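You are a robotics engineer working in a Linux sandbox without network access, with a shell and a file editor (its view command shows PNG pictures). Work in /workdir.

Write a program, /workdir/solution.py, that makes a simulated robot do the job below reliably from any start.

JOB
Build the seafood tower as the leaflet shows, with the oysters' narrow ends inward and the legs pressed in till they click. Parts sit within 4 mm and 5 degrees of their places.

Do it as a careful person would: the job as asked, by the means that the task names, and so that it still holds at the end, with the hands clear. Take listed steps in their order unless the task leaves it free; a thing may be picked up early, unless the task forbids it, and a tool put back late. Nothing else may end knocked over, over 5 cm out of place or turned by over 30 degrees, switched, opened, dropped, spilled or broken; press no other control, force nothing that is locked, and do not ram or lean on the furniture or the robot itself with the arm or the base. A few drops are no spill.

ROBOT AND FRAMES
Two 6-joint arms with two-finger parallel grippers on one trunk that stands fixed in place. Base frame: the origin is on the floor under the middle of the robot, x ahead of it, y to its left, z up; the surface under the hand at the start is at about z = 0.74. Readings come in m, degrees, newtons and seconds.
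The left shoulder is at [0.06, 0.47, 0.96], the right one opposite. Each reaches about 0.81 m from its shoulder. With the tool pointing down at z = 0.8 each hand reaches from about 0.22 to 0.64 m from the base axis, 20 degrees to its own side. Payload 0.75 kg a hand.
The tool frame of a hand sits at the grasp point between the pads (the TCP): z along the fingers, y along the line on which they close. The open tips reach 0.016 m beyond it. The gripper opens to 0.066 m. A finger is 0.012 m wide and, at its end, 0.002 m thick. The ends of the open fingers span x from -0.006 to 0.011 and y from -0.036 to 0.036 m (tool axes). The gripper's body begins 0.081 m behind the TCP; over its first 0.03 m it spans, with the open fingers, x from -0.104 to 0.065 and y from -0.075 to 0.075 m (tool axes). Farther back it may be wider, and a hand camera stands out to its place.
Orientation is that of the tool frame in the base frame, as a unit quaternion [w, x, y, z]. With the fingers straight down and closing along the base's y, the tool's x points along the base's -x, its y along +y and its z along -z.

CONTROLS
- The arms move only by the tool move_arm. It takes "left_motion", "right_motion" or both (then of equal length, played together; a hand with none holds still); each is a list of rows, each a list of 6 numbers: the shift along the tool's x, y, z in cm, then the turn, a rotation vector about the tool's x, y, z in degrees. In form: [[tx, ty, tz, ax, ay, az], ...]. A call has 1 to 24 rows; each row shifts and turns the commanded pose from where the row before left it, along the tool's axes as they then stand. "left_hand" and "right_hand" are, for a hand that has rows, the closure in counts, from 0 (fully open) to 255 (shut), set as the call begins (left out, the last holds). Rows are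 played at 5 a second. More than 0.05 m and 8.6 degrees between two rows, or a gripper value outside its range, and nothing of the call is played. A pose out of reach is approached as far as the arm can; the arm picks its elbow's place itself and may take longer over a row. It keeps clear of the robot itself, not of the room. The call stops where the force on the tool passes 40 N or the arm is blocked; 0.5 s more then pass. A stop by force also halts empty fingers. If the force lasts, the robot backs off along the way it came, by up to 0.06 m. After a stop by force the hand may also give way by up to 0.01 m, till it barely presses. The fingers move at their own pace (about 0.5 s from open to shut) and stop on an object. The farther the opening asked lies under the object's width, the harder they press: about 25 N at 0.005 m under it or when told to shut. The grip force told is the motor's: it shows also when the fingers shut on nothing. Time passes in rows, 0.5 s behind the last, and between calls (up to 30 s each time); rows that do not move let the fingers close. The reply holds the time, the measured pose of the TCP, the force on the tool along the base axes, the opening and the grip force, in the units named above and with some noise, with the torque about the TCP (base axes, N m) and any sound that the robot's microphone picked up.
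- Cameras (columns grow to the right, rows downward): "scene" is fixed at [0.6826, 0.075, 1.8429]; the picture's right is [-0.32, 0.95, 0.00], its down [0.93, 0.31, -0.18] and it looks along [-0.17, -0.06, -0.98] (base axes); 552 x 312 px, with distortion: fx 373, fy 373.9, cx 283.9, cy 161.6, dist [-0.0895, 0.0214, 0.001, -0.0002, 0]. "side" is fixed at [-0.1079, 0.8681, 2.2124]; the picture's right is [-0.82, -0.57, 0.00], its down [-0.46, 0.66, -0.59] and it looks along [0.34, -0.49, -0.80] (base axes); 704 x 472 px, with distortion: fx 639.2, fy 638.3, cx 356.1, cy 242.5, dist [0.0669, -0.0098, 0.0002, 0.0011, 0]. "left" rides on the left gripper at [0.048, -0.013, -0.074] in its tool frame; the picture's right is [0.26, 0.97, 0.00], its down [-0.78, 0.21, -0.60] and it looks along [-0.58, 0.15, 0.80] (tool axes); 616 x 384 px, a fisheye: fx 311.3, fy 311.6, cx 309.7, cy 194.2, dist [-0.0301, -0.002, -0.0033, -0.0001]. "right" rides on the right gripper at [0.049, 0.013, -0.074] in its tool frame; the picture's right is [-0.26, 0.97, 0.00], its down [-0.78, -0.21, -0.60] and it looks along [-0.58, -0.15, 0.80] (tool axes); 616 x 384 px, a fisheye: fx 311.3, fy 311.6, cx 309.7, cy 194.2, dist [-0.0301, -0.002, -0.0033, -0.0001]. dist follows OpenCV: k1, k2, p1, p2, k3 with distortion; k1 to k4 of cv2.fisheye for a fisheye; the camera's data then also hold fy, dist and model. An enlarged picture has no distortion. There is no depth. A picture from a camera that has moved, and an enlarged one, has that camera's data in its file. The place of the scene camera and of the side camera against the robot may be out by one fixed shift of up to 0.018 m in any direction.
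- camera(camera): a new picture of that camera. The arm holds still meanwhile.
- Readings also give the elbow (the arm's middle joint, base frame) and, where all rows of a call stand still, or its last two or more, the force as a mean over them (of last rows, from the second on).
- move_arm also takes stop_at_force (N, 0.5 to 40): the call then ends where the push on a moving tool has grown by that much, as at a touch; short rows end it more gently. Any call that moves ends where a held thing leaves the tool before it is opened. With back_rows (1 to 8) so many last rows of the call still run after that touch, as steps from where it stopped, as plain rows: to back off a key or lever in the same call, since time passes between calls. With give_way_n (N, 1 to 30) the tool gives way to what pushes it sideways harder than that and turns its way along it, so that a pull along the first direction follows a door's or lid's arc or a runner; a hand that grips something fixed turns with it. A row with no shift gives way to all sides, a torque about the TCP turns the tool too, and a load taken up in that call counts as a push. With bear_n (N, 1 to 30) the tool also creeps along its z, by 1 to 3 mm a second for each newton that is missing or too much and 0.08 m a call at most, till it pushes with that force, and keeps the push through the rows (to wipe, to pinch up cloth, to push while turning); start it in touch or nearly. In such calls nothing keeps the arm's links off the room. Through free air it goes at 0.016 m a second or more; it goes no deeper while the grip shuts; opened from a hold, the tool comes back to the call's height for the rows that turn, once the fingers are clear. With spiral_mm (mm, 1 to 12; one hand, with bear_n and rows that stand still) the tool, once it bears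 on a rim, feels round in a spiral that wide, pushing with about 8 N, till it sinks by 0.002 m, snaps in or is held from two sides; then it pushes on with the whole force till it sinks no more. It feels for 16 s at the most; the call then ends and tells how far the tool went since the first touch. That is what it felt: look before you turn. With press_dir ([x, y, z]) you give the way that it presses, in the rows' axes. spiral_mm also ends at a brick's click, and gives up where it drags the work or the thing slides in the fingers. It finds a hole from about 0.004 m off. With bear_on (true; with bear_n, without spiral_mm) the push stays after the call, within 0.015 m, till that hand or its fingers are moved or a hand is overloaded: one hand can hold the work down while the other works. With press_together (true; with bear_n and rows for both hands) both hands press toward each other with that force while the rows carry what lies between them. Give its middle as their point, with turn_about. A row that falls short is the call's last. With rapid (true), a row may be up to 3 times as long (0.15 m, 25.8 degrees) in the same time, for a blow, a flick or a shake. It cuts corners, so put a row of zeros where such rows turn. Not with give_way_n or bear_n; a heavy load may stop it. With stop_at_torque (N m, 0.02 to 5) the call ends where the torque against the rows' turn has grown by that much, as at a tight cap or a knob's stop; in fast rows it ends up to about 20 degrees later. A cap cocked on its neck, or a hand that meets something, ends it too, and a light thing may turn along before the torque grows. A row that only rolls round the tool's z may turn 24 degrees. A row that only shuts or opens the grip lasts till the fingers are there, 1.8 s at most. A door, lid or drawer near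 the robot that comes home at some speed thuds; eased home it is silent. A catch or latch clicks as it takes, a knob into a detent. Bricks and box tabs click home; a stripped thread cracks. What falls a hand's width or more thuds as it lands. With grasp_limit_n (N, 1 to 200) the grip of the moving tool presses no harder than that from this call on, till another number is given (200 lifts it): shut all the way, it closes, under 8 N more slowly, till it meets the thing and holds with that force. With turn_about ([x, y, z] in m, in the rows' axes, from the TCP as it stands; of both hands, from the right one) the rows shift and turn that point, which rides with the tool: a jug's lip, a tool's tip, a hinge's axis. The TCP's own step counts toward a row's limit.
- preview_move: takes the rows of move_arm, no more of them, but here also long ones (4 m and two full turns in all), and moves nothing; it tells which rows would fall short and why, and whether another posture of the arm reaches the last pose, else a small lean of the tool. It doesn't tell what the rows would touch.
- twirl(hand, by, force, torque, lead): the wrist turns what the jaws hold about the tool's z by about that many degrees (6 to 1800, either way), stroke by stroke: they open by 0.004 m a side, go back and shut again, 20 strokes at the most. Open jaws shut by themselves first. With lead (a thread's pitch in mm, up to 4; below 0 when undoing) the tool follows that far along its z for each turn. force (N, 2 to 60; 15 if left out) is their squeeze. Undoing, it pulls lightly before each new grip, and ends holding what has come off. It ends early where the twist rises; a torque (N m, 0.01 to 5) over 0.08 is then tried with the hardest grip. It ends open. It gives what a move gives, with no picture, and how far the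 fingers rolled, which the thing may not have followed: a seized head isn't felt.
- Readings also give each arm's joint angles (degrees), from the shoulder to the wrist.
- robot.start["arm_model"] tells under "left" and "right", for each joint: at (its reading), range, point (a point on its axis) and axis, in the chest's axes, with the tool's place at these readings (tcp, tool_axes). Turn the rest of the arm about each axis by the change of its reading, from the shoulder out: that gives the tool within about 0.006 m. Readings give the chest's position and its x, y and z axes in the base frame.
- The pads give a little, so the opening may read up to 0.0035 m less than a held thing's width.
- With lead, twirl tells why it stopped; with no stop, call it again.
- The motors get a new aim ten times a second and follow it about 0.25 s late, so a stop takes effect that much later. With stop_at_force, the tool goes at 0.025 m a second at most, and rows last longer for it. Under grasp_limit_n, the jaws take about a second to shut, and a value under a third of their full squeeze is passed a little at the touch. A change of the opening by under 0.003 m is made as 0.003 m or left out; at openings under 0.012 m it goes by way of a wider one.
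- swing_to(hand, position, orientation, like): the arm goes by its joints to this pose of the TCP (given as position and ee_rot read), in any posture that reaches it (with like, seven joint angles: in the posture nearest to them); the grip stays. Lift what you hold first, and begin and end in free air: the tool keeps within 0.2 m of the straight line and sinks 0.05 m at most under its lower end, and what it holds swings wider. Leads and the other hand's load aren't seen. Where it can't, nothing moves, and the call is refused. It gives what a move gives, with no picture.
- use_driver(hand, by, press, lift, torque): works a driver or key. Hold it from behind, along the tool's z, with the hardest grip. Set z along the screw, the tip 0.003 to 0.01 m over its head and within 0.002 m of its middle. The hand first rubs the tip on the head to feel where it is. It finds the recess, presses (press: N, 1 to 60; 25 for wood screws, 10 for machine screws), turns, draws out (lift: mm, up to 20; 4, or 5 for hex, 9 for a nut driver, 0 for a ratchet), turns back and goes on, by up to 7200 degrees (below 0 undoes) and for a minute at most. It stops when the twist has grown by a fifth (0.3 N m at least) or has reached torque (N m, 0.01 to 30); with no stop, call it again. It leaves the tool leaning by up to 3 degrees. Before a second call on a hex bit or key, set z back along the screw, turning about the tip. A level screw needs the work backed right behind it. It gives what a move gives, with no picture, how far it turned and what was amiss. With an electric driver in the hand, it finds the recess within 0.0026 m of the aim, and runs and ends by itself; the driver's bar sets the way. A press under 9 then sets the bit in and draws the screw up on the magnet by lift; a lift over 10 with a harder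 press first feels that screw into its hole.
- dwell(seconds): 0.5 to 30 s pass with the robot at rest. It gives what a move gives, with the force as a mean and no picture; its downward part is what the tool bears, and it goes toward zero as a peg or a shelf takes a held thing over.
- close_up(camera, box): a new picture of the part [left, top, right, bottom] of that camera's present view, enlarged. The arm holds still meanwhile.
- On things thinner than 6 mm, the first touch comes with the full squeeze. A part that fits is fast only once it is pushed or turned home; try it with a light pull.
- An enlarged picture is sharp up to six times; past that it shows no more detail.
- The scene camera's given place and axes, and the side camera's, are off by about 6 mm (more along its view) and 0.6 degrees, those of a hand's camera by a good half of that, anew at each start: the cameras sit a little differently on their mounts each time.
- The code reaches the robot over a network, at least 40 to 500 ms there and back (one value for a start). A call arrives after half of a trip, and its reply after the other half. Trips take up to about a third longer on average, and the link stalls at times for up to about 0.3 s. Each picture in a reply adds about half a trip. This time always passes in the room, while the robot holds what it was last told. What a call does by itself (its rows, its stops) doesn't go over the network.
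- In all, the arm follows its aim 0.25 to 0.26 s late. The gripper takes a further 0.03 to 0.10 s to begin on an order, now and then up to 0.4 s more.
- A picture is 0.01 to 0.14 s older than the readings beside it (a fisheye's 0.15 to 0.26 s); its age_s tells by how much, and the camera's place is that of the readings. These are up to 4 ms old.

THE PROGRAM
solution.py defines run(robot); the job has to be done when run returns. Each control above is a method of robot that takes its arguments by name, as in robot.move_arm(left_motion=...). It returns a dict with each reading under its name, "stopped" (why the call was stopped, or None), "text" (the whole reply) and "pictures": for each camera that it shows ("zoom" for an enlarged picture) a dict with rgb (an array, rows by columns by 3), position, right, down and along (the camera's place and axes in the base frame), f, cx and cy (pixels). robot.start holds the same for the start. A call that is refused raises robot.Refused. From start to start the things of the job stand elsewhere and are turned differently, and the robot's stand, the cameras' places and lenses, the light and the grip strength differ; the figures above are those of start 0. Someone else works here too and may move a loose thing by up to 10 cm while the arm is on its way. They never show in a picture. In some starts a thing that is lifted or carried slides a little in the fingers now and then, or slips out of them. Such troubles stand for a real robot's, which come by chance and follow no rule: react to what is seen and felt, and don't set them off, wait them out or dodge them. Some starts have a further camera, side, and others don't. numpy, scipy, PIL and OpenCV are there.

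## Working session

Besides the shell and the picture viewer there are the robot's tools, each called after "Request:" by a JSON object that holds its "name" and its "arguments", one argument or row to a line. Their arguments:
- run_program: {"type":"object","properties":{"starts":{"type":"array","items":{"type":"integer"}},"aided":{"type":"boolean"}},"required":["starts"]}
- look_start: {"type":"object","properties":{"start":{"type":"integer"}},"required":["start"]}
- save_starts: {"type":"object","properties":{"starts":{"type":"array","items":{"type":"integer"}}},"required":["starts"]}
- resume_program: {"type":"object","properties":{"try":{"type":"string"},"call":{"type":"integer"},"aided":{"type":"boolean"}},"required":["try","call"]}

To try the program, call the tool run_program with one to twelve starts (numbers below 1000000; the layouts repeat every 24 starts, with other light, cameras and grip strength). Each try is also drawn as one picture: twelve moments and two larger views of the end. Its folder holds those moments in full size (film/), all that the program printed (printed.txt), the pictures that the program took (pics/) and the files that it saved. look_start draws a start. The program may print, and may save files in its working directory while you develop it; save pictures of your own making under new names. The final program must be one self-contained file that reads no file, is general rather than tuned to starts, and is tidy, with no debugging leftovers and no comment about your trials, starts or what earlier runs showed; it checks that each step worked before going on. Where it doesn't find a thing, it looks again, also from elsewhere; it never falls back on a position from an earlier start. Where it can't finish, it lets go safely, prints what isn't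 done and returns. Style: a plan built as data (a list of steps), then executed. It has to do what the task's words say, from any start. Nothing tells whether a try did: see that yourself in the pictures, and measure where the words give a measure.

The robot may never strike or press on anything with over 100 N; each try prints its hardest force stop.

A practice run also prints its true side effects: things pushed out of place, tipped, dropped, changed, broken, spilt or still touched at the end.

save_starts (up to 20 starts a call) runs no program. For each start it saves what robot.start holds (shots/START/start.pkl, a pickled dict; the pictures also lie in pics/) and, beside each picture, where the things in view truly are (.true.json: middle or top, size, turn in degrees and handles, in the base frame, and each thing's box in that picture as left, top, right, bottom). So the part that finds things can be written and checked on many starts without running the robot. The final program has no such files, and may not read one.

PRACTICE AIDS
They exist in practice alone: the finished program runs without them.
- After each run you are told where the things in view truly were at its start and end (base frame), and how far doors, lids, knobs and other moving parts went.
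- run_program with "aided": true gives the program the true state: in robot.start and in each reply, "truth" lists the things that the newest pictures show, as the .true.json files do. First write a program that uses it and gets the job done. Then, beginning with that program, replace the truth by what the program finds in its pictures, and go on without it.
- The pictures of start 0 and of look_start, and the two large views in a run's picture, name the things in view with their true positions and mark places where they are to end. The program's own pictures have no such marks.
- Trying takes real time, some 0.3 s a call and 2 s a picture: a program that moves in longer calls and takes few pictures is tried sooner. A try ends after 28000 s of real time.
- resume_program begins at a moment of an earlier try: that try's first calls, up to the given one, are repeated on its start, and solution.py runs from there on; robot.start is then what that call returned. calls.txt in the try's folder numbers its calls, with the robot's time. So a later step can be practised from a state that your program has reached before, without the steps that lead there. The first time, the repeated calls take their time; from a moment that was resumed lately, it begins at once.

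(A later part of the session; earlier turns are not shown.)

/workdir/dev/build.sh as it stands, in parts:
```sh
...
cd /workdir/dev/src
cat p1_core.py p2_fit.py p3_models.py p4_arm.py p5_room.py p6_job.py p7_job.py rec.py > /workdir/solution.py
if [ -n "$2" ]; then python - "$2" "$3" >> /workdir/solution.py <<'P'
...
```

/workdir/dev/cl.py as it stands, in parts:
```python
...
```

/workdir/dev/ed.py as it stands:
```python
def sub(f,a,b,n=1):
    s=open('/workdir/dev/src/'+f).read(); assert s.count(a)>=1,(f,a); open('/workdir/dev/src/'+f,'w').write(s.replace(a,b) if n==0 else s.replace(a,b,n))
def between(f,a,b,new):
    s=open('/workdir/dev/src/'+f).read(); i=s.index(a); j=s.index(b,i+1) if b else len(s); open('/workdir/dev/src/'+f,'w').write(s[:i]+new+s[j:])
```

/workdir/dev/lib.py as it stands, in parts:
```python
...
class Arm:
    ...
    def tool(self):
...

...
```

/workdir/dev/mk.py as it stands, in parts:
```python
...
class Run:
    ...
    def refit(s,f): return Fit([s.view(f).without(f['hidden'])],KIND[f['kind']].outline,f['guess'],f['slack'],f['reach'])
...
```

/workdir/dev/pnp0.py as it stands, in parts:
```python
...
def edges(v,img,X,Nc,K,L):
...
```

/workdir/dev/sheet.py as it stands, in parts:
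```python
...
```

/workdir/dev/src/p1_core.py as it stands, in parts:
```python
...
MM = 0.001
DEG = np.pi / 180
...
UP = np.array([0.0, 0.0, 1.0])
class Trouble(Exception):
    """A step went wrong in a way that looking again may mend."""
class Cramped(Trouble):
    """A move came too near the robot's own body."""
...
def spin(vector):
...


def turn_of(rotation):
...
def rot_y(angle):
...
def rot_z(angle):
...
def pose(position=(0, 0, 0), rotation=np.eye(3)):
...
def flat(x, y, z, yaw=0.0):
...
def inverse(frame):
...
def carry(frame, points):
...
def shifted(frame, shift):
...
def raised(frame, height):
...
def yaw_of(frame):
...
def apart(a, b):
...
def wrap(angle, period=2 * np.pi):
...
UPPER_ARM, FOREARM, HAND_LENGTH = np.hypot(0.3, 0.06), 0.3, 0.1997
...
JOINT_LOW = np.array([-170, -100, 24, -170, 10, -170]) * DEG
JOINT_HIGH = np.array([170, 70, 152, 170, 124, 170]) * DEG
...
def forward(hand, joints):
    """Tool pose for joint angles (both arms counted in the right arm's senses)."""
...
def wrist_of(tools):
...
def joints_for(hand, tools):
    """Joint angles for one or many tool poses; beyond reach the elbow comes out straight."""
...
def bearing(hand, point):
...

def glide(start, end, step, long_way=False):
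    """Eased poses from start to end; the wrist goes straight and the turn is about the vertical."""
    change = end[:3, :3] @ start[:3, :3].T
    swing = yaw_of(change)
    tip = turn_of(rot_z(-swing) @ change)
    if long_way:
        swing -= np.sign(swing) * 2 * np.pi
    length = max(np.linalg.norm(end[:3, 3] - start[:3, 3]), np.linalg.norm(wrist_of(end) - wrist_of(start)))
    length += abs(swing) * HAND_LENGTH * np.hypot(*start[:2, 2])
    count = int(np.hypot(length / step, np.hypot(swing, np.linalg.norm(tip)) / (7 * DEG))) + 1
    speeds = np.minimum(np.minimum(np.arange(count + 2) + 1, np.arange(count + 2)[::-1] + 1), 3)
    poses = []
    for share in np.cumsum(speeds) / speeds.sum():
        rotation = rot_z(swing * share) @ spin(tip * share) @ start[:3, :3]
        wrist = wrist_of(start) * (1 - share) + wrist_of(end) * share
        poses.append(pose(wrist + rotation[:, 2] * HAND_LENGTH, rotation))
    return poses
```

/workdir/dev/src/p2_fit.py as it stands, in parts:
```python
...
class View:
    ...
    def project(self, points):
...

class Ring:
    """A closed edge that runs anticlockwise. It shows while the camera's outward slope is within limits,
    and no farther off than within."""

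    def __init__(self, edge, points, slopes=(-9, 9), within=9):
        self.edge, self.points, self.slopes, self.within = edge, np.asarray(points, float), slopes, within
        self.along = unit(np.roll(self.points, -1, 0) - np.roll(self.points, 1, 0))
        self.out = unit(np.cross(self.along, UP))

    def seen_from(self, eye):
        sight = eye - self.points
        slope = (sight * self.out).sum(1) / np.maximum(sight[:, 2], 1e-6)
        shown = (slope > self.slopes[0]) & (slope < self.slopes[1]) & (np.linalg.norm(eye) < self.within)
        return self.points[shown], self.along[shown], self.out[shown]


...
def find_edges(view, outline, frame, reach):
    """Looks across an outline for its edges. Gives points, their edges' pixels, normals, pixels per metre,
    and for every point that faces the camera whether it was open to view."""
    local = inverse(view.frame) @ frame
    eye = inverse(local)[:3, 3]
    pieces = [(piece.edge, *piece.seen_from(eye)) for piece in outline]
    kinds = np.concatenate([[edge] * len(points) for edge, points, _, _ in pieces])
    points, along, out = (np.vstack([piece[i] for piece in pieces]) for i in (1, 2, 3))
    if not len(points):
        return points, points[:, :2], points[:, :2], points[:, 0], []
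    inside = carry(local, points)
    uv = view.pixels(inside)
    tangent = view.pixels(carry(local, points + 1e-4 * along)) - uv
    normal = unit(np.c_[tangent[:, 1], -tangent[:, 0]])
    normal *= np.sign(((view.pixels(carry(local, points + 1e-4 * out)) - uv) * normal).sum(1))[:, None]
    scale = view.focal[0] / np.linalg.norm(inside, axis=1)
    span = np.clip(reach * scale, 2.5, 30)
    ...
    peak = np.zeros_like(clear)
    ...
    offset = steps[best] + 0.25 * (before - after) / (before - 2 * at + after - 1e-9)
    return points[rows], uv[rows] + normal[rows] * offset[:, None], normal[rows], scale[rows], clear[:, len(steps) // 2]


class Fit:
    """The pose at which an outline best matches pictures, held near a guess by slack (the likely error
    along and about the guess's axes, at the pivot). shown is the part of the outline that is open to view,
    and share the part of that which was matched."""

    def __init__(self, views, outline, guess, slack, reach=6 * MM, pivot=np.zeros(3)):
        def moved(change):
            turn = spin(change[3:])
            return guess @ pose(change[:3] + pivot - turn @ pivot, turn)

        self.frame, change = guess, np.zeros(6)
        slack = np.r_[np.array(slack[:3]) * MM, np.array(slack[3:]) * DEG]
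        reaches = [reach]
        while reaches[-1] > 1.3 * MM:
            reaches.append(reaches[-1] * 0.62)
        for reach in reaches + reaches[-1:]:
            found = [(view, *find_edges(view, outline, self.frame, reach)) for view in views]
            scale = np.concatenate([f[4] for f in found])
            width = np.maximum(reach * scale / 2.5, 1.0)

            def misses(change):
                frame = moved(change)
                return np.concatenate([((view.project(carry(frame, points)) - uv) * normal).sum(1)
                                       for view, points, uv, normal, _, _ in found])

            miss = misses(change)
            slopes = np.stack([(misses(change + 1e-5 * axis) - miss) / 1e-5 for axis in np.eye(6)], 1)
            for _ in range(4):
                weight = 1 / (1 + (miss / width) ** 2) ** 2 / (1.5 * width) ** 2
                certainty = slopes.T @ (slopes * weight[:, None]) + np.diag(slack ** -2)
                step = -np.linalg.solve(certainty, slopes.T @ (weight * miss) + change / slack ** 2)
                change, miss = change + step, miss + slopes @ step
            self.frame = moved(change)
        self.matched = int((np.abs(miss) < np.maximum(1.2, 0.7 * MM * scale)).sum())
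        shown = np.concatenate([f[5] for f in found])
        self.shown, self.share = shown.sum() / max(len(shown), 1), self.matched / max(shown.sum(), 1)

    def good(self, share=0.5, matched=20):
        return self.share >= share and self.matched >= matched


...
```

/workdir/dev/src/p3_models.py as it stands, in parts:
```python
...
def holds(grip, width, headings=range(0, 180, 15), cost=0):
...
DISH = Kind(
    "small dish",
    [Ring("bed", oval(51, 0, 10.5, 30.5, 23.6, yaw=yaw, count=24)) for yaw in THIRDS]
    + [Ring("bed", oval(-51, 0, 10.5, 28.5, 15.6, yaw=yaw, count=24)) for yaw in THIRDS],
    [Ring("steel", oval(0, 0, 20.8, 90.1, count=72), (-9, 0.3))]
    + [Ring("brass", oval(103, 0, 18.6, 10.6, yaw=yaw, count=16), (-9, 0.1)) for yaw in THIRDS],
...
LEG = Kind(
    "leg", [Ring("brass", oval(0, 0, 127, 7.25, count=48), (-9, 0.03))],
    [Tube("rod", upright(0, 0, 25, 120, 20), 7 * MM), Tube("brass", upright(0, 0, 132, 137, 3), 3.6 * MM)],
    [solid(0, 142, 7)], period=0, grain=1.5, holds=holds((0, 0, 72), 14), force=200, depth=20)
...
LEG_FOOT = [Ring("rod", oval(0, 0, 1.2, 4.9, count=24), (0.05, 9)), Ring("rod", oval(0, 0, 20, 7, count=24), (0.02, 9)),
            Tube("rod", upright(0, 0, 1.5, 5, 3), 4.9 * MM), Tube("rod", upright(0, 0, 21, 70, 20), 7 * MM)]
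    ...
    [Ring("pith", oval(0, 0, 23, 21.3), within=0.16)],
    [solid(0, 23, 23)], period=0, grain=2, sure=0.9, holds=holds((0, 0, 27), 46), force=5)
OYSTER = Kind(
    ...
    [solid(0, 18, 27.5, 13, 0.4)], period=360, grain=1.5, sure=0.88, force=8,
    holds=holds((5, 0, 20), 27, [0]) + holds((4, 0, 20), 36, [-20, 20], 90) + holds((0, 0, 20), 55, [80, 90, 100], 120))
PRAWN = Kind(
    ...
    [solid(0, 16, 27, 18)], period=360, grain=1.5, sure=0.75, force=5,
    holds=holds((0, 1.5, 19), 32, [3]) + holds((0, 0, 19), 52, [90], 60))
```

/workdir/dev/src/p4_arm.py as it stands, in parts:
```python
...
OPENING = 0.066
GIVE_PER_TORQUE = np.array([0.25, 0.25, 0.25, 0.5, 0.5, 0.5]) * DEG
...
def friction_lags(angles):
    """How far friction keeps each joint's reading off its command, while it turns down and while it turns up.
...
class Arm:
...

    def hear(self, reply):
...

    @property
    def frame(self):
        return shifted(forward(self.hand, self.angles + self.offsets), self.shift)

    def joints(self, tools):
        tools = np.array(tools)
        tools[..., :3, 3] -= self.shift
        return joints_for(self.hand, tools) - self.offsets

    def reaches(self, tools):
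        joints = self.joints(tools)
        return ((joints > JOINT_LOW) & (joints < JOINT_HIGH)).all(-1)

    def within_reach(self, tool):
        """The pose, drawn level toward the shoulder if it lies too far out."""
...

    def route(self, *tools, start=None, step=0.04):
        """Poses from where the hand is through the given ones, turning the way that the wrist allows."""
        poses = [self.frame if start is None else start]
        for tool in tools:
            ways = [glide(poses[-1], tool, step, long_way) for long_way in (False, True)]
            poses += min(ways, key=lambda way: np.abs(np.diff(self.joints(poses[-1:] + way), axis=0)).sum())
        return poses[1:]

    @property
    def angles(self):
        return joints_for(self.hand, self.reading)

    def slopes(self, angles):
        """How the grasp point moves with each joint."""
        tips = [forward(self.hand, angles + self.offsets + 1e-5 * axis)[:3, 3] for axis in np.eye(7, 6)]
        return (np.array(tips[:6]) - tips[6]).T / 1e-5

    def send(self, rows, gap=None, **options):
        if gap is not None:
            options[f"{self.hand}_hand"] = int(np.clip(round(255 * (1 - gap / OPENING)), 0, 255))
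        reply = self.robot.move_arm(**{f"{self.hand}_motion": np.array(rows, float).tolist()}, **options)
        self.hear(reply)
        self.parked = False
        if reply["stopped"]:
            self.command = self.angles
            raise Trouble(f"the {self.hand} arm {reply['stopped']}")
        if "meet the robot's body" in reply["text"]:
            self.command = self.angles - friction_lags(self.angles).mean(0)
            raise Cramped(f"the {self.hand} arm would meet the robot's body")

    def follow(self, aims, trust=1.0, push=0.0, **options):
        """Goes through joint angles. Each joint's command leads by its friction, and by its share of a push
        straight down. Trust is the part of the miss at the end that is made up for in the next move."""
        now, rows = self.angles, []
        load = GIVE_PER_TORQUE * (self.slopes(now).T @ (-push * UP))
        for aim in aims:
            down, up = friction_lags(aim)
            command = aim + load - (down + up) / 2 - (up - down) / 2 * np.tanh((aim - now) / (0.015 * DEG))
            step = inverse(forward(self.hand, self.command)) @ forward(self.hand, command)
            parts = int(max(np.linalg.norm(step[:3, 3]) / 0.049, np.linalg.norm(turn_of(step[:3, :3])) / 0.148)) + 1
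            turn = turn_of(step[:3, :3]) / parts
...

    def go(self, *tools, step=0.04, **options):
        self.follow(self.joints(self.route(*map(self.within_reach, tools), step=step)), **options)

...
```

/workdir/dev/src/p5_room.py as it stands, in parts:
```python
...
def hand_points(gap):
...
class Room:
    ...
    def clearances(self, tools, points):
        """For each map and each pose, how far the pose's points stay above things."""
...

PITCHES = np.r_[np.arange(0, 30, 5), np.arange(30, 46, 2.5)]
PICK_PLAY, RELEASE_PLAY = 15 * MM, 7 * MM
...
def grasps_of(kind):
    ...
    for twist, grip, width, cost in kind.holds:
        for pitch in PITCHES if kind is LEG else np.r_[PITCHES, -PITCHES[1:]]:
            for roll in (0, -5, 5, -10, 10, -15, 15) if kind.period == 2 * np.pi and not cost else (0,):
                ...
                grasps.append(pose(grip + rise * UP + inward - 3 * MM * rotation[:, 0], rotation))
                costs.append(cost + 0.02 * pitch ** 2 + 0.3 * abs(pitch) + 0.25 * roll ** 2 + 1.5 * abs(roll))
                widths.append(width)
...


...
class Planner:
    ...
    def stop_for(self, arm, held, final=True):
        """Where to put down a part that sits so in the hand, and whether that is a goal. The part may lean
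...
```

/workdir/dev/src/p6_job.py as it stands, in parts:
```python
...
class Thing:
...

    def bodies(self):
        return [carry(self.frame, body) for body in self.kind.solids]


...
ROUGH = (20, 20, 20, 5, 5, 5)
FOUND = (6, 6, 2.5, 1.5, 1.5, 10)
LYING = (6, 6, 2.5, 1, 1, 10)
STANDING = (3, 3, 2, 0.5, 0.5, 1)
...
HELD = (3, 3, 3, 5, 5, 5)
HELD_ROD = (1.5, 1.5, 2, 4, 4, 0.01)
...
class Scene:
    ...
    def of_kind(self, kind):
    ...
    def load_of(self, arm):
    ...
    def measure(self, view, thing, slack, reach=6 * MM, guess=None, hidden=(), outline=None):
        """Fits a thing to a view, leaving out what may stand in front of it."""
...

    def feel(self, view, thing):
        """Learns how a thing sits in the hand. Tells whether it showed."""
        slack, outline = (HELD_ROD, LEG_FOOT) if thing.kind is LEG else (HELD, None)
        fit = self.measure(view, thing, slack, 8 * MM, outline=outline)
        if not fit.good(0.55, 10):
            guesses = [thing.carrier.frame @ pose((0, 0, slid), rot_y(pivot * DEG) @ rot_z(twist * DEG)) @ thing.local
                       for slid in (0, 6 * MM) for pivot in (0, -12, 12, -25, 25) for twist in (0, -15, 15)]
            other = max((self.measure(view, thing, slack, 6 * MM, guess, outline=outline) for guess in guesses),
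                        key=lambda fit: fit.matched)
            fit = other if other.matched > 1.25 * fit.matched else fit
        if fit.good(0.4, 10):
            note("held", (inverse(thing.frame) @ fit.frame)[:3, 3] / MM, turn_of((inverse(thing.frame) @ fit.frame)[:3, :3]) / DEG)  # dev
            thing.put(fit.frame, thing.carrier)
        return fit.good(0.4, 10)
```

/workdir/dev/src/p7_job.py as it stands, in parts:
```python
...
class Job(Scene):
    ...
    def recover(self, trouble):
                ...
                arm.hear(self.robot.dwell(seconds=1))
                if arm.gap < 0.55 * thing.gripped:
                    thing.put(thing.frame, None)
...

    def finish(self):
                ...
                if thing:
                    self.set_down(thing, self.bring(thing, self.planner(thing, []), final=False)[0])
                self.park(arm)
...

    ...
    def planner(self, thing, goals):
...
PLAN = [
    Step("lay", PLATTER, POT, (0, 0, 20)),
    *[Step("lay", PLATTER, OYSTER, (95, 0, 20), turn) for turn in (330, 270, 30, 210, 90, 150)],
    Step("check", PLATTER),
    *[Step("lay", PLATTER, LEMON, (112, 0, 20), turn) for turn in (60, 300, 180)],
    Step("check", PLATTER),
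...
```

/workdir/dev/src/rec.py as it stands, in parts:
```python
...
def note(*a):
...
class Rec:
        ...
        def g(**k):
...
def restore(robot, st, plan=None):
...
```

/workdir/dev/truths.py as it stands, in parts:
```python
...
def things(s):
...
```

View /workdir/viz/a.png

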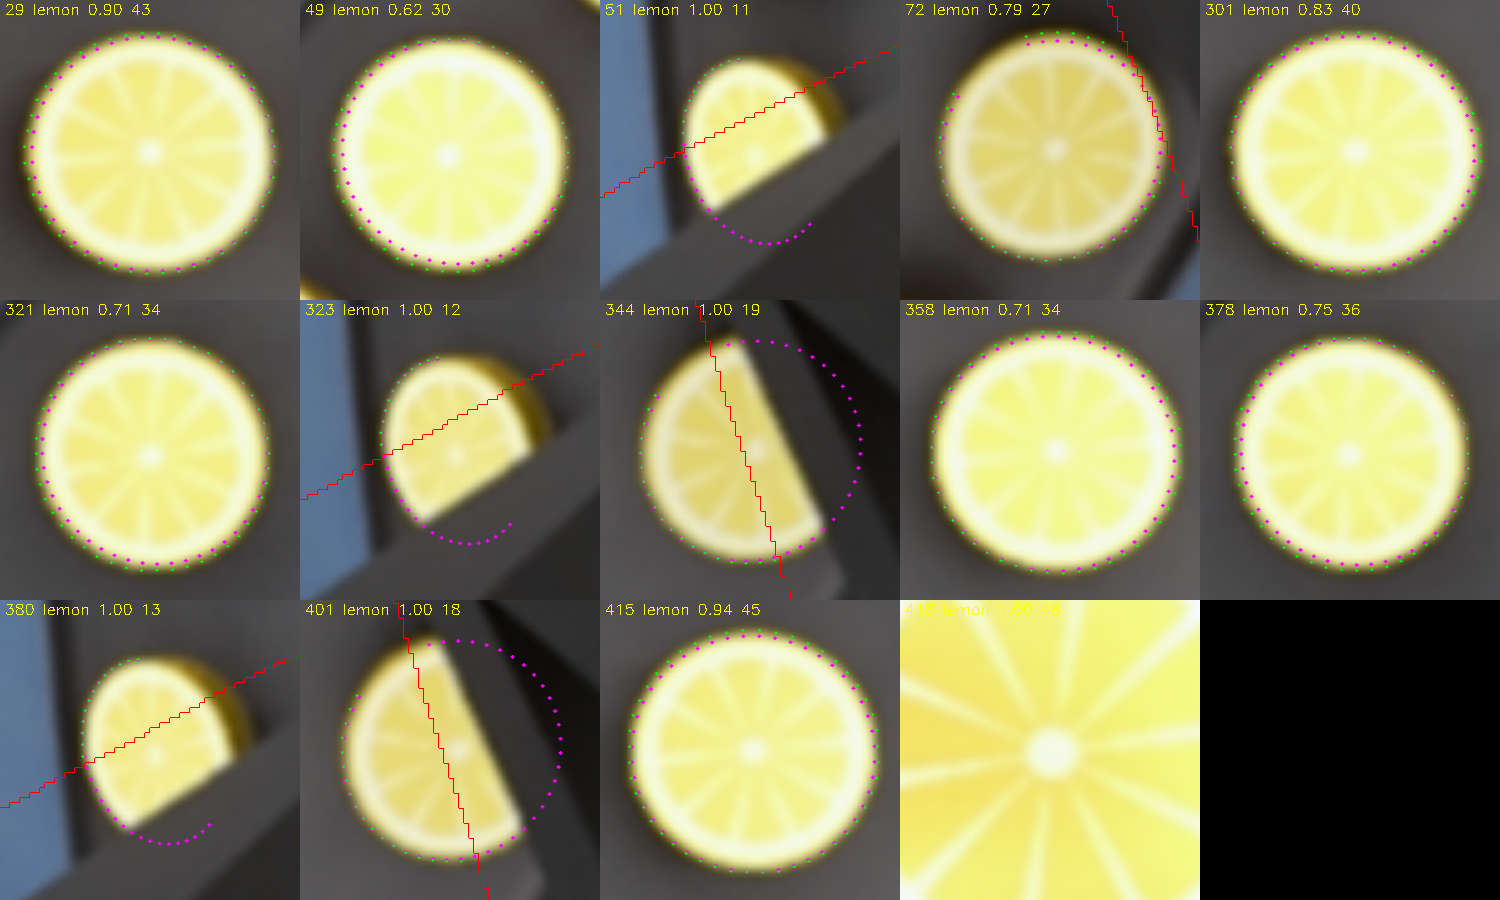

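```bash
cd /workdir/dev; cp -r src /tmp/src_023; python - <<'P'
from ed import *
sub('p2_fit.py','''    """Looks across an outline for its edges. Gives points, their edges' pixels, normals, pixels per metre,
    and for every point that faces the camera whether it was open to view."""''','''    """Looks across an outline for its edges. Gives points, their edges' pixels, normals, pixels per metre and
    contrasts, and for every point that faces the camera whether it was open to view."""''')
sub('p2_fit.py','return points, points[:, :2], points[:, :2], points[:, 0], []','return points, points[:, :2], points[:, :2], points[:, 0], points[:, 0], []')
sub('p2_fit.py','''    return points[rows], uv[rows] + normal[rows] * offset[:, None], normal[rows], scale[rows], clear[:, len(steps) // 2]
''','''    inner, outer = inner[rows, best].mean(-1), outer[rows, best].mean(-1)
    return (points[rows], uv[rows] + normal[rows] * offset[:, None], normal[rows], scale[rows],
            (inner - outer) / (inner + outer + 20), clear[:, len(steps) // 2])
''')
between('p2_fit.py','class Fit:','    def good(','''class Fit:
    """The pose at which an outline best matches pictures, held near a guess by slack (the likely error
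    along and about the guess's axes, at the pivot). A seventh unknown is how far bright things glow over
    their edges. shown is the part of the outline that is open to view, and share the part of that which
    was matched."""

    def __init__(self, views, outline, guess, slack, reach=6 * MM, pivot=np.zeros(3)):
        def moved(change):
            turn = spin(change[3:6])
            return guess @ pose(change[:3] + pivot - turn @ pivot, turn)

        self.frame, change = guess, np.zeros(7)
        slack = np.r_[np.array(slack[:3]) * MM, np.array(slack[3:]) * DEG, GLOW]
        reaches = [reach]
        while reaches[-1] > 1.3 * MM:
            reaches.append(reaches[-1] * 0.62)
        for reach in reaches + reaches[-1:]:
            found = [(view, *find_edges(view, outline, self.frame, reach)) for view in views]
            scale = np.concatenate([f[4] for f in found])
            width = np.maximum(reach * scale / 2.5, 1.0)

            def misses(change):
                frame = moved(change)
                return np.concatenate([((view.project(carry(frame, points)) - uv) * normal).sum(1) + change[6] * contrast
                                       for view, points, uv, normal, _, contrast, _ in found])

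            miss = misses(change)
            slopes = np.stack([(misses(change + 1e-5 * axis) - miss) / 1e-5 for axis in np.eye(7)], 1)
            for _ in range(4):
                weight = 1 / (1 + (miss / width) ** 2) ** 2 / (1.5 * width) ** 2
                certainty = slopes.T @ (slopes * weight[:, None]) + np.diag(slack ** -2)
                step = -np.linalg.solve(certainty, slopes.T @ (weight * miss) + change / slack ** 2)
                change, miss = change + step, miss + slopes @ step
            self.frame = moved(change)
        self.glow = change[6]  # dev
        self.matched = int((np.abs(miss) < np.maximum(1.2, 0.7 * MM * scale)).sum())
        shown = np.concatenate([f[6] for f in found])
        self.shown, self.share = shown.sum() / max(len(shown), 1), self.matched / max(shown.sum(), 1)

''')
sub('p2_fit.py','class Ring:','GLOW = 0.8\n\n\nclass Ring:')
P
cat > t_a.py <<'P'
from mk import *
import mk
np.set_printoptions(precision=2)
for name in ('023_start0','023_start1'):
  R=Run(name); seen={}
  for f in R.fits:
    if f['share']>.6 and f['matched']>20 and f['slack'] in(LYING,FOUND,ROUGH,STANDING): seen.setdefault((f['pic'],f['kind']),f)
  rows={}
  for f in seen.values():
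    d=np.linalg.norm(f['frame'][:3,3]-f['out'][:3,3]); g=R.refit(f)
    rows.setdefault((f['kind'],d>.2),[]).append([f['share'],g.share,g.glow,(g.frame-f['out'])[2,3]*1000,apart(g.frame,f['out'])*1000])
  for k in sorted(rows): a=np.array(rows[k]); print(k[0][:6],'far' if k[1] else 'near',len(a),a.mean(0),a.std(0)[2:],a[:,1].min().round(2))
P
OMP_NUM_THREADS=1 python t_a.py
```

```text
lemon  near 11 [ 1.    1.    0.07 -0.05  0.03] [0.14 0.13 0.03] 0.98
lemon  far 3 [ 1.    1.    0.5  -0.91  0.18] [0.25 0.78 0.08] 1.0
mussel near 10 [ 1.    1.    0.1  -0.14  0.11] [0.24 0.33 0.09] 0.98
mussel far 2 [ 1.    1.    0.37 -0.31  0.23] [0.02 0.01 0.02] 1.0
oyster near 18 [ 0.82  0.82  0.24 -0.04  0.05] [0.07 0.05 0.06] 0.71
oyster far 7 [ 0.79  0.79 -0.06  0.03  0.04] [0.16 0.09 0.03] 0.76
platte near 11 [ 0.83  0.83 -0.46  0.03  0.1 ] [0.19 0.04 0.08] 0.73
platte far 36 [ 0.9   0.88 -0.09 -0.1   0.63] [0.19 0.78 3.55] 0.08
prawn near 17 [ 0.96  0.96  0.14 -0.11  0.06] [0.08 0.09 0.08] 0.92
prawn far 7 [ 0.95  0.94  0.11 -0.07  0.03] [0.09 0.08 0.01] 0.9
sauce  near 2 [ 0.9   0.9  -0.03 -0.02  0.02] [0.04 0.01 0.01] 0.87
sauce  far 4 [ 0.93  0.92  0.06 -0.01  0.03] [0.05 0.05 0.02] 0.89
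small  near 8 [ 0.71  0.71 -0.15  0.03  0.01] [0.12 0.03 0.01] 0.62
small  far 6 [ 0.72  0.71  0.01 -0.02  0.03] [0.14 0.1  0.03] 0.59
lemon  near 10 [ 1.    1.    0.09 -0.07  0.02] [0.13 0.11 0.02] 1.0
lemon  far 13 [ 0.84  0.98  0.89 -0.19  0.57] [0.38 0.56 0.29] 0.79
mussel near 4 [ 1.    1.    0.23 -0.3   0.08] [0.16 0.21 0.06] 1.0
mussel far 6 [ 0.89  0.9   0.3  -0.19  0.13] [0.42 0.29 0.08] 0.72
oyster near 15 [ 0.83  0.83  0.34 -0.02  0.04] [0.08 0.07 0.02] 0.73
oyster far 10 [ 0.86  0.87  0.07 -0.05  0.02] [0.1  0.05 0.02] 0.82
platte near 14 [ 0.81  0.81 -0.25  0.03  0.03] [0.16 0.04 0.03] 0.61
platte far 33 [0.89 0.9  0.03 0.05 0.03] [0.33 0.07 0.02] 0.67
prawn near 9 [ 0.89  0.91  0.08 -0.03  0.11] [0.33 0.12 0.07] 0.88
prawn far 3 [ 0.85  0.85  0.31 -0.09  0.12] [0.31 0.07 0.03] 0.68
sauce  near 2 [ 0.92  0.91  0.27 -0.12  0.05] [0.02 0.04 0.  ] 0.89
sauce  far 4 [ 0.93  0.93  0.1  -0.01  0.03] [0.04 0.03 0.01] 0.8
small  near 9 [ 0.78  0.78 -0.22  0.04  0.01] [0.17 0.03 0.01] 0.6
small  far 2 [ 0.82  0.82  0.28 -0.19  0.1 ] [0.11 0.19 0.08] 0.73
```

```bash
cd /workdir/dev; cat > t_a.py <<'P'
from mk import *
from truths import things
np.set_printoptions(precision=1)
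for s in range(24):
    ms=[t for t in things(s) if t['name']=='mussel']
    print(s,' '.join('%.0f/%d'%(np.hypot(t['centre'][0]-.06,t['centre'][1]-.47)*1000,wrap(t['yaw']*DEG-bearing('left',t['centre']),np.pi)/DEG) for t in ms),end=' | ')
print()
R=Run('023_start1'); st=[o for n,k,o in R.log if n=='state' and k==746][0]
class X: calls=0
job=restore(X(),st); arm=job.arms[1]; th=job.load_of(arm); step=PLAN[-3]; base=job.of_kind(DISH)[0]
print(arm.angles/DEG,arm.frame[:3,3]*1000,arm.offsets/DEG,arm.shift*1000)
pl=job.planner(th,[base.frame@step.place]); tg,ok=pl.stop_for(arm,th.local); tool=arm.within_reach(raised(tg@inverse(th.local),.02)); print(ok,arm.joints(tool)/DEG,tool[:3,3]*1000)
room=job.room(); start=arm.frame
points = np.vstack([hand_points(round(arm.gap,3))] + [carry(th.local, body) for body in th.kind.solids])
for height in np.arange(.9,1.2,.04):
    over = [arm.within_reach(raised(end, max(height - end[2, 3], 0))) for end in (start, tool)]
    across = np.array([over[0]] + arm.route(*over, start=over[0], step=0.015)); J=arm.joints(across)/DEG
    print(height.round(2),J.min(0),J.max(0),room.clearances(across, points)[3].min()*1000)
P
OMP_NUM_THREADS=1 python t_a.py
```

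```text
0 587/70 716/82 | 1 535/56 692/75 | 2 686/38 547/25 | 3 638/6 503/27 | 4 516/5 689/27 | 5 676/-37 679/-1 | 6 536/40 548/27 | 7 619/-8 499/28 | 8 633/59 560/79 | 9 460/18 574/-7 | 10 555/-82 617/-56 | 11 652/-4 727/21 | 12 696/-1 580/-52 | 13 716/52 686/-2 | 14 665/25 543/-67 | 15 620/-42 545/-72 | 16 601/-89 500/-24 | 17 686/-61 569/-3 | 18 634/-27 651/21 | 19 689/39 619/35 | 20 502/20 666/-28 | 21 679/-70 625/-34 | 22 594/10 624/28 | 23 721/-69 618/2 | Traceback (most recent call last):
  File "/workdir/dev/t_a.py", line 8, in <module>
    R=Run('023_start1'); st=[o for n,k,o in R.log if n=='state' and k==746][0]
                            ~~~~~~~~~~~~~~~~~~~~~~~~~~~~~~~~~~~~~~~~~~~~~~~^^^
IndexError: list index out of range
```

```bash
cd /workdir/dev; sed -i 's/^for s in range(24):/for s in range(0):/; s/and k==746\]\[0\]/][-1]/' t_a.py; OMP_NUM_THREADS=1 python t_a.py;  OMP_NUM_THREADS=1 python cl.py 023_start1 735 747
```

```text
[ -30.2   64.9   39.6  -11.6   43.5 -151.8] [669.3  92.5 800. ] [-2.4 -0.3 -0.  -3.1 -1.4 -3. ] [38.8 28.8  0.5]
True [-63.7  52.1  40.5  21.2  58.  145.5] [419.8 -98.4 924. ]
0.9 [ -63.7   46.7   31.8   -8.8   46.6 -176.5] [-30.2  59.1  52.7  21.2  58.  180.9] -34.32417
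0.94 [ -63.7   45.1   28.7   -8.2   50.5 -176.7] [-30.2  56.8  50.7  20.6  62.  180.8] -18.300116
0.98 [ -63.7   42.7   28.7   -7.8   56.  -175.4] [-30.2  52.8  47.5  19.4  68.7 182.1] 28.256775
1.02 [ -63.7   38.9   28.7   -7.4   60.5 -175.5] [-30.2  48.7  46.8  19.   72.6 182.1] 100.26377
1.06 [ -63.7   35.    28.7   -7.2   65.3 -176.5] [-30.2  44.5  45.9  18.6  76.7 181.2] 140.26279
1.1 [ -63.7   31.1   28.7   -7.    70.2 -175.1] [-30.2  40.2  44.9  18.4  80.9 182.6] 180.28694
1.14 [ -63.7   27.1   28.7   -6.8   75.5 -176. ] [-30.2  35.7  43.6  18.2  85.2 181.7] 236.11343
1.18 [ -63.7   22.9   28.7   -6.7   81.  -176.9] [-30.2  30.9  42.2  18.1  89.9 180.8] 317.3712
735 1566.1 r 22 [ 329.6 -438.5  987.8] [  3 -14 119   1  73   1] [3.9, 0.3, 1.0] 33.9 0.1   
736 1569.6 l 13 [435.7 263.3 882.9] [-24  17 105 -18  60 -80] [-3.5, 1.7, 0.5] 34.3 0.1   
737 1573.1 l 13 [647.3 123.  806.6] [ -29   55   58  -14   37 -148] [-5.8, 2.9, 1.4] 34.3 0.1   
738 1574.4 l 1 [647.9 123.3 807. ] [ -29   55   58  -14   37 -148] [-3.8, 2.9, 1.3] 65.9 0.0 0  
739 camera
740 1576.7 l 4 [655.7 105.3 783.6] [ -30   61   49  -13   39 -150] [-8.1, 4.9, 1.6] 65.9 0.0   
741 1578.4 l 4 [662.6 100.6 770.1] [ -30   65   44  -13   40 -150] [-7.3, 3.9, 1.8] 65.9 0.0   
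742 1580.1 l 4 [666.6  95.4 763.6] [ -30   68   40  -12   41 -151] [-7.5, 5.2, 1.0] 65.9 0.1   
743 1582.2 l 1 [668.4  93.8 765.2] [ -30   68   39  -12   41 -151] [1.0, 0.0, 0.8] 52.6 7.1 255  
744 1583.3 l 1 [668.3  93.7 765. ] [ -30   68   39  -12   41 -151] [0.9, 0.1, 0.6] 52.6 6.5   
745 1585.4 l 6 [668.3  92.6 793. ] [ -30   65   40  -12   43 -152] [6.6, -3.4, -3.7] 52.6 6.3   
746 camera
747 dwell
```

```bash
cd /workdir/dev; python - <<'P'
from ed import *
between('p1_core.py','def glide(start',None,'''def eased(count):
    """Parts of a way after each step, for so many steps at full speed and a gentle start and end."""
    speeds = np.minimum(np.minimum(np.arange(count + 2) + 1, np.arange(count + 2)[::-1] + 1), 3)
    return np.cumsum(speeds) / speeds.sum()


def glide(start, end, step):
    """Poses from start to end; the wrist goes straight and the turn is about the vertical."""
    change = end[:3, :3] @ start[:3, :3].T
    swing = yaw_of(change)
    tip = turn_of(rot_z(-swing) @ change)
    length = max(np.linalg.norm(end[:3, 3] - start[:3, 3]), np.linalg.norm(wrist_of(end) - wrist_of(start)))
    length += abs(swing) * HAND_LENGTH * np.hypot(*start[:2, 2])
    poses = []
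    for share in eased(int(np.hypot(length / step, np.hypot(swing, np.linalg.norm(tip)) / (7 * DEG))) + 1):
        rotation = rot_z(swing * share) @ spin(tip * share) @ start[:3, :3]
        wrist = wrist_of(start) * (1 - share) + wrist_of(end) * share
        poses.append(pose(wrist + rotation[:, 2] * HAND_LENGTH, rotation))
    return poses
''')
between('p4_arm.py','    @property\n    def frame(self)','    def joints(','''    @property
    def angles(self):
        return joints_for(self.hand, self.reading)

    @property
    def frame(self):
        return self.tool_at(self.angles)

    def tool_at(self, angles):
        return shifted(forward(self.hand, angles + self.offsets), self.shift)

''')
between('p4_arm.py','    def route(self','    def go(self','''    def route(self, *tools, start=None, step=0.04):
        """Poses from where the hand is through the given ones: straight, or by the joints if the wrist can't."""
        poses = [self.frame if start is None else start]
        for tool in tools:
            way = glide(poses[-1], tool, step)
            joints = self.joints(poses[-1:] + way)
            wrist = joints[1:-1, 3:]
            if (wrist < JOINT_LOW[3:]).any() or (wrist > JOINT_HIGH[3:]).any() or np.abs(np.diff(joints, axis=0)).max() > 2:
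                change = joints[-1] - joints[0]
                count = int(np.hypot(np.linalg.norm(change[:3]) * 0.5 / step, np.linalg.norm(change[3:]) / (7 * DEG))) + 1
                way = [self.tool_at(joints[0] + share * change) for share in eased(count)]
            poses += way
        return poses[1:]

    def slopes(self, angles):
        """How the grasp point moves with each joint."""
        tips = [self.tool_at(angles + 1e-5 * axis)[:3, 3] for axis in np.eye(7, 6)]
        return (np.array(tips[:6]) - tips[6]).T / 1e-5

    def send(self, rows, gap=None, **options):
        """Plays rows. Tells whether the robot's own body was in the way."""
        if gap is not None:
            options[f"{self.hand}_hand"] = int(np.clip(round(255 * (1 - gap / OPENING)), 0, 255))
        reply = self.robot.move_arm(**{f"{self.hand}_motion": np.array(rows, float).tolist()}, **options)
        self.hear(reply)
        self.parked = False
        if reply["stopped"]:
            self.command = self.angles
            raise Trouble(f"the {self.hand} arm {reply['stopped']}")
        return "meet the robot's body" in reply["text"]

    def rows_to(self, command):
        step = inverse(forward(self.hand, self.command)) @ forward(self.hand, command)
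        parts = int(max(np.linalg.norm(step[:3, 3]) / 0.049, np.linalg.norm(turn_of(step[:3, :3])) / 0.148)) + 1
        turn, self.command = turn_of(step[:3, :3]) / parts, command
        return [np.r_[spin(-turn * i) @ step[:3, 3] / parts * 100, turn / DEG] for i in range(parts)]

    def follow(self, aims, trust=1.0, push=0.0):
        """Goes through joint angles. Each joint's command leads by its friction, and by its share of a push
        straight down. Without a push the lead is taken back at the end, or the arm would creep on.
        Trust is the part of the miss at the end that is made up for in the next move."""
        now, rows = self.angles, []
        load = GIVE_PER_TORQUE * (self.slopes(now).T @ (-push * UP))
        for aim in aims:
            down, up = friction_lags(aim)
            neutral = aim + load - (down + up) / 2
            rows += self.rows_to(neutral - (up - down) / 2 * np.tanh((aim - now) / (0.015 * DEG)))
            now = aim
        rows += [np.zeros(6)] if push else [np.zeros(6)] * 3 + self.rows_to(neutral)
        if any(self.send(chunk) for chunk in np.array_split(rows, (len(rows) + 23) // 24)):
            self.command = self.angles - friction_lags(self.angles).mean(0)
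            if np.linalg.norm((self.frame - self.tool_at(now))[:3, 3]) > 4 * MM:
                raise Cramped(f"the {self.hand} arm would meet the robot's body")
        else:
            self.command = self.command + trust * (self.angles - now)

''')
sub('p4_arm.py','''    def go(self, *tools, step=0.04, **options):
        self.follow(self.joints(self.route(*map(self.within_reach, tools), step=step)), **options)''','''    def go(self, *tools, step=0.04, trust=1.0):
        self.follow(self.joints(self.route(*map(self.within_reach, tools), step=step)), trust)''')
sub('p3_models.py','''    holds=holds((5, 0, 20), 27, [0]) + holds((4, 0, 20), 36, [-20, 20], 90) + holds((0, 0, 20), 55, [80, 90, 100], 120))''',
'''    holds=holds((5, 0, 20), 27, [0]) + holds((4, 0, 20), 36, [-20, 20], 90) + holds((0, 0, 20), 55, [75, 90, 105], 120)
    + holds((2, 0, 20), 48, [-55, -38, 38, 55], 200))''')
sub('p3_models.py','holds((0, 1.5, 19), 32, [3]) + holds((0, 0, 19), 52, [90], 60)','holds((0, 1.5, 17.5), 32, [3]) + holds((0, 0, 17.5), 52, [90], 60)')
sub('p3_models.py','grain=2, sure=0.9,','grain=2, sure=0.85,')
sub('p5_room.py','PITCHES = np.r_[np.arange(0, 30, 5), np.arange(30, 46, 2.5)]','PITCHES = np.r_[np.arange(0, 30, 5), np.arange(30, 56, 2.5)]')
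sub('p5_room.py','np.r_[PITCHES, -PITCHES[1:]]:','np.r_[PITCHES, -PITCHES[1:13]]:')
sub('p5_room.py','costs.append(cost + 0.02 * pitch ** 2 + 0.3 * abs(pitch) + 0.25 * roll ** 2 + 1.5 * abs(roll))',
 'costs.append(cost + 0.02 * pitch ** 2 + 0.3 * abs(pitch) + 12 * max(pitch - 45, 0)\n                             + 0.25 * roll ** 2 + 1.5 * abs(roll))')
between('p6_job.py','    def feel(self','        if fit.good(0.4, 10):\n            note("held"','''    def feel(self, view, thing):
        """Learns how a thing sits in the hand. Tells whether it showed."""
        if thing.slipped:
            raise Trouble(f"the {thing.kind.name} has slipped out of the fingers")
        slack, outline = (HELD_ROD, LEG_FOOT) if thing.kind is LEG else (HELD, None)
        fit = self.measure(view, thing, slack, 8 * MM, outline=outline)
        if not fit.good(0.55, 10):
            twists = np.arange(-45, 46, 15) if thing.kind.period == 2 * np.pi else [0]
            guesses = [raised(thing.carrier.frame @ pose(rotation=rot_y(pivot * DEG)) @ thing.local, -slid)
                       @ flat(0, 0, 0, twist * DEG)
                       for slid in (0, 7 * MM) for pivot in (0, -12, 12, -25, 25) for twist in twists]
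            other = max((self.measure(view, thing, slack, 6 * MM, guess, outline=outline) for guess in guesses),
                        key=lambda fit: fit.matched)
            fit = other if other.matched > 1.25 * fit.matched and other.share > 0.55 else fit
''')
sub('p6_job.py','''    def bodies(self):''','''    @property
    def slipped(self):
        return self.carrier.gap < 0.55 * self.gripped

    def bodies(self):''')
sub('p7_job.py','if arm.gap < 0.55 * thing.gripped:','if thing.slipped:')
sub('p7_job.py','self.planner(thing, []), final=False','self.planner(thing, [thing.taken_from]), final=False')
P
OMP_NUM_THREADS=1 python t_plan.py 0 1 11 13 17 21 23 | sed 's/|sa.*|pr/|pr/'; ./build.sh x_all
```

```text
0 dL 0.70 dR 0.63 |pr l0 r35 , l0 r20 , l0 l25 |mu l5 r25/10 , *l42 r29/10 , l0 r20 15
1 dL 0.70 dR 0.46 |pr l0 r0 , l0 r0 , l25 |mu *l35 r0 , l0 r5 , l0 r0 11
11 dL 0.73 dR 0.50 |pr l0 r0 , l0 r0 , l0 r0 |mu l20 r0 , l45/15 r0 , l0 r10 11
13 dL 0.70 dR 0.54 |pr l0 r10 , l0 r5 , l0 r5 |mu *l42 r0 , l35 r5 , l0 r5 12
17 dL 0.68 dR 0.62 |pr l20 , l0 r32 , l0 r25 |mu *l32 l0 r32 , l30/5 , l0 r25/5 11
21 dL 0.68 dR 0.60 |pr l0 r30 , l0 r20 , l15 |mu l20 r20/5 , *l30 r30 , l0 r20 11
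23 dL 0.69 dR 0.61 |pr l5 l20 , l0 r30 , l0 r20 |mu *l48 l0 r30 , l15 r20 , l0 r20/5 13
```

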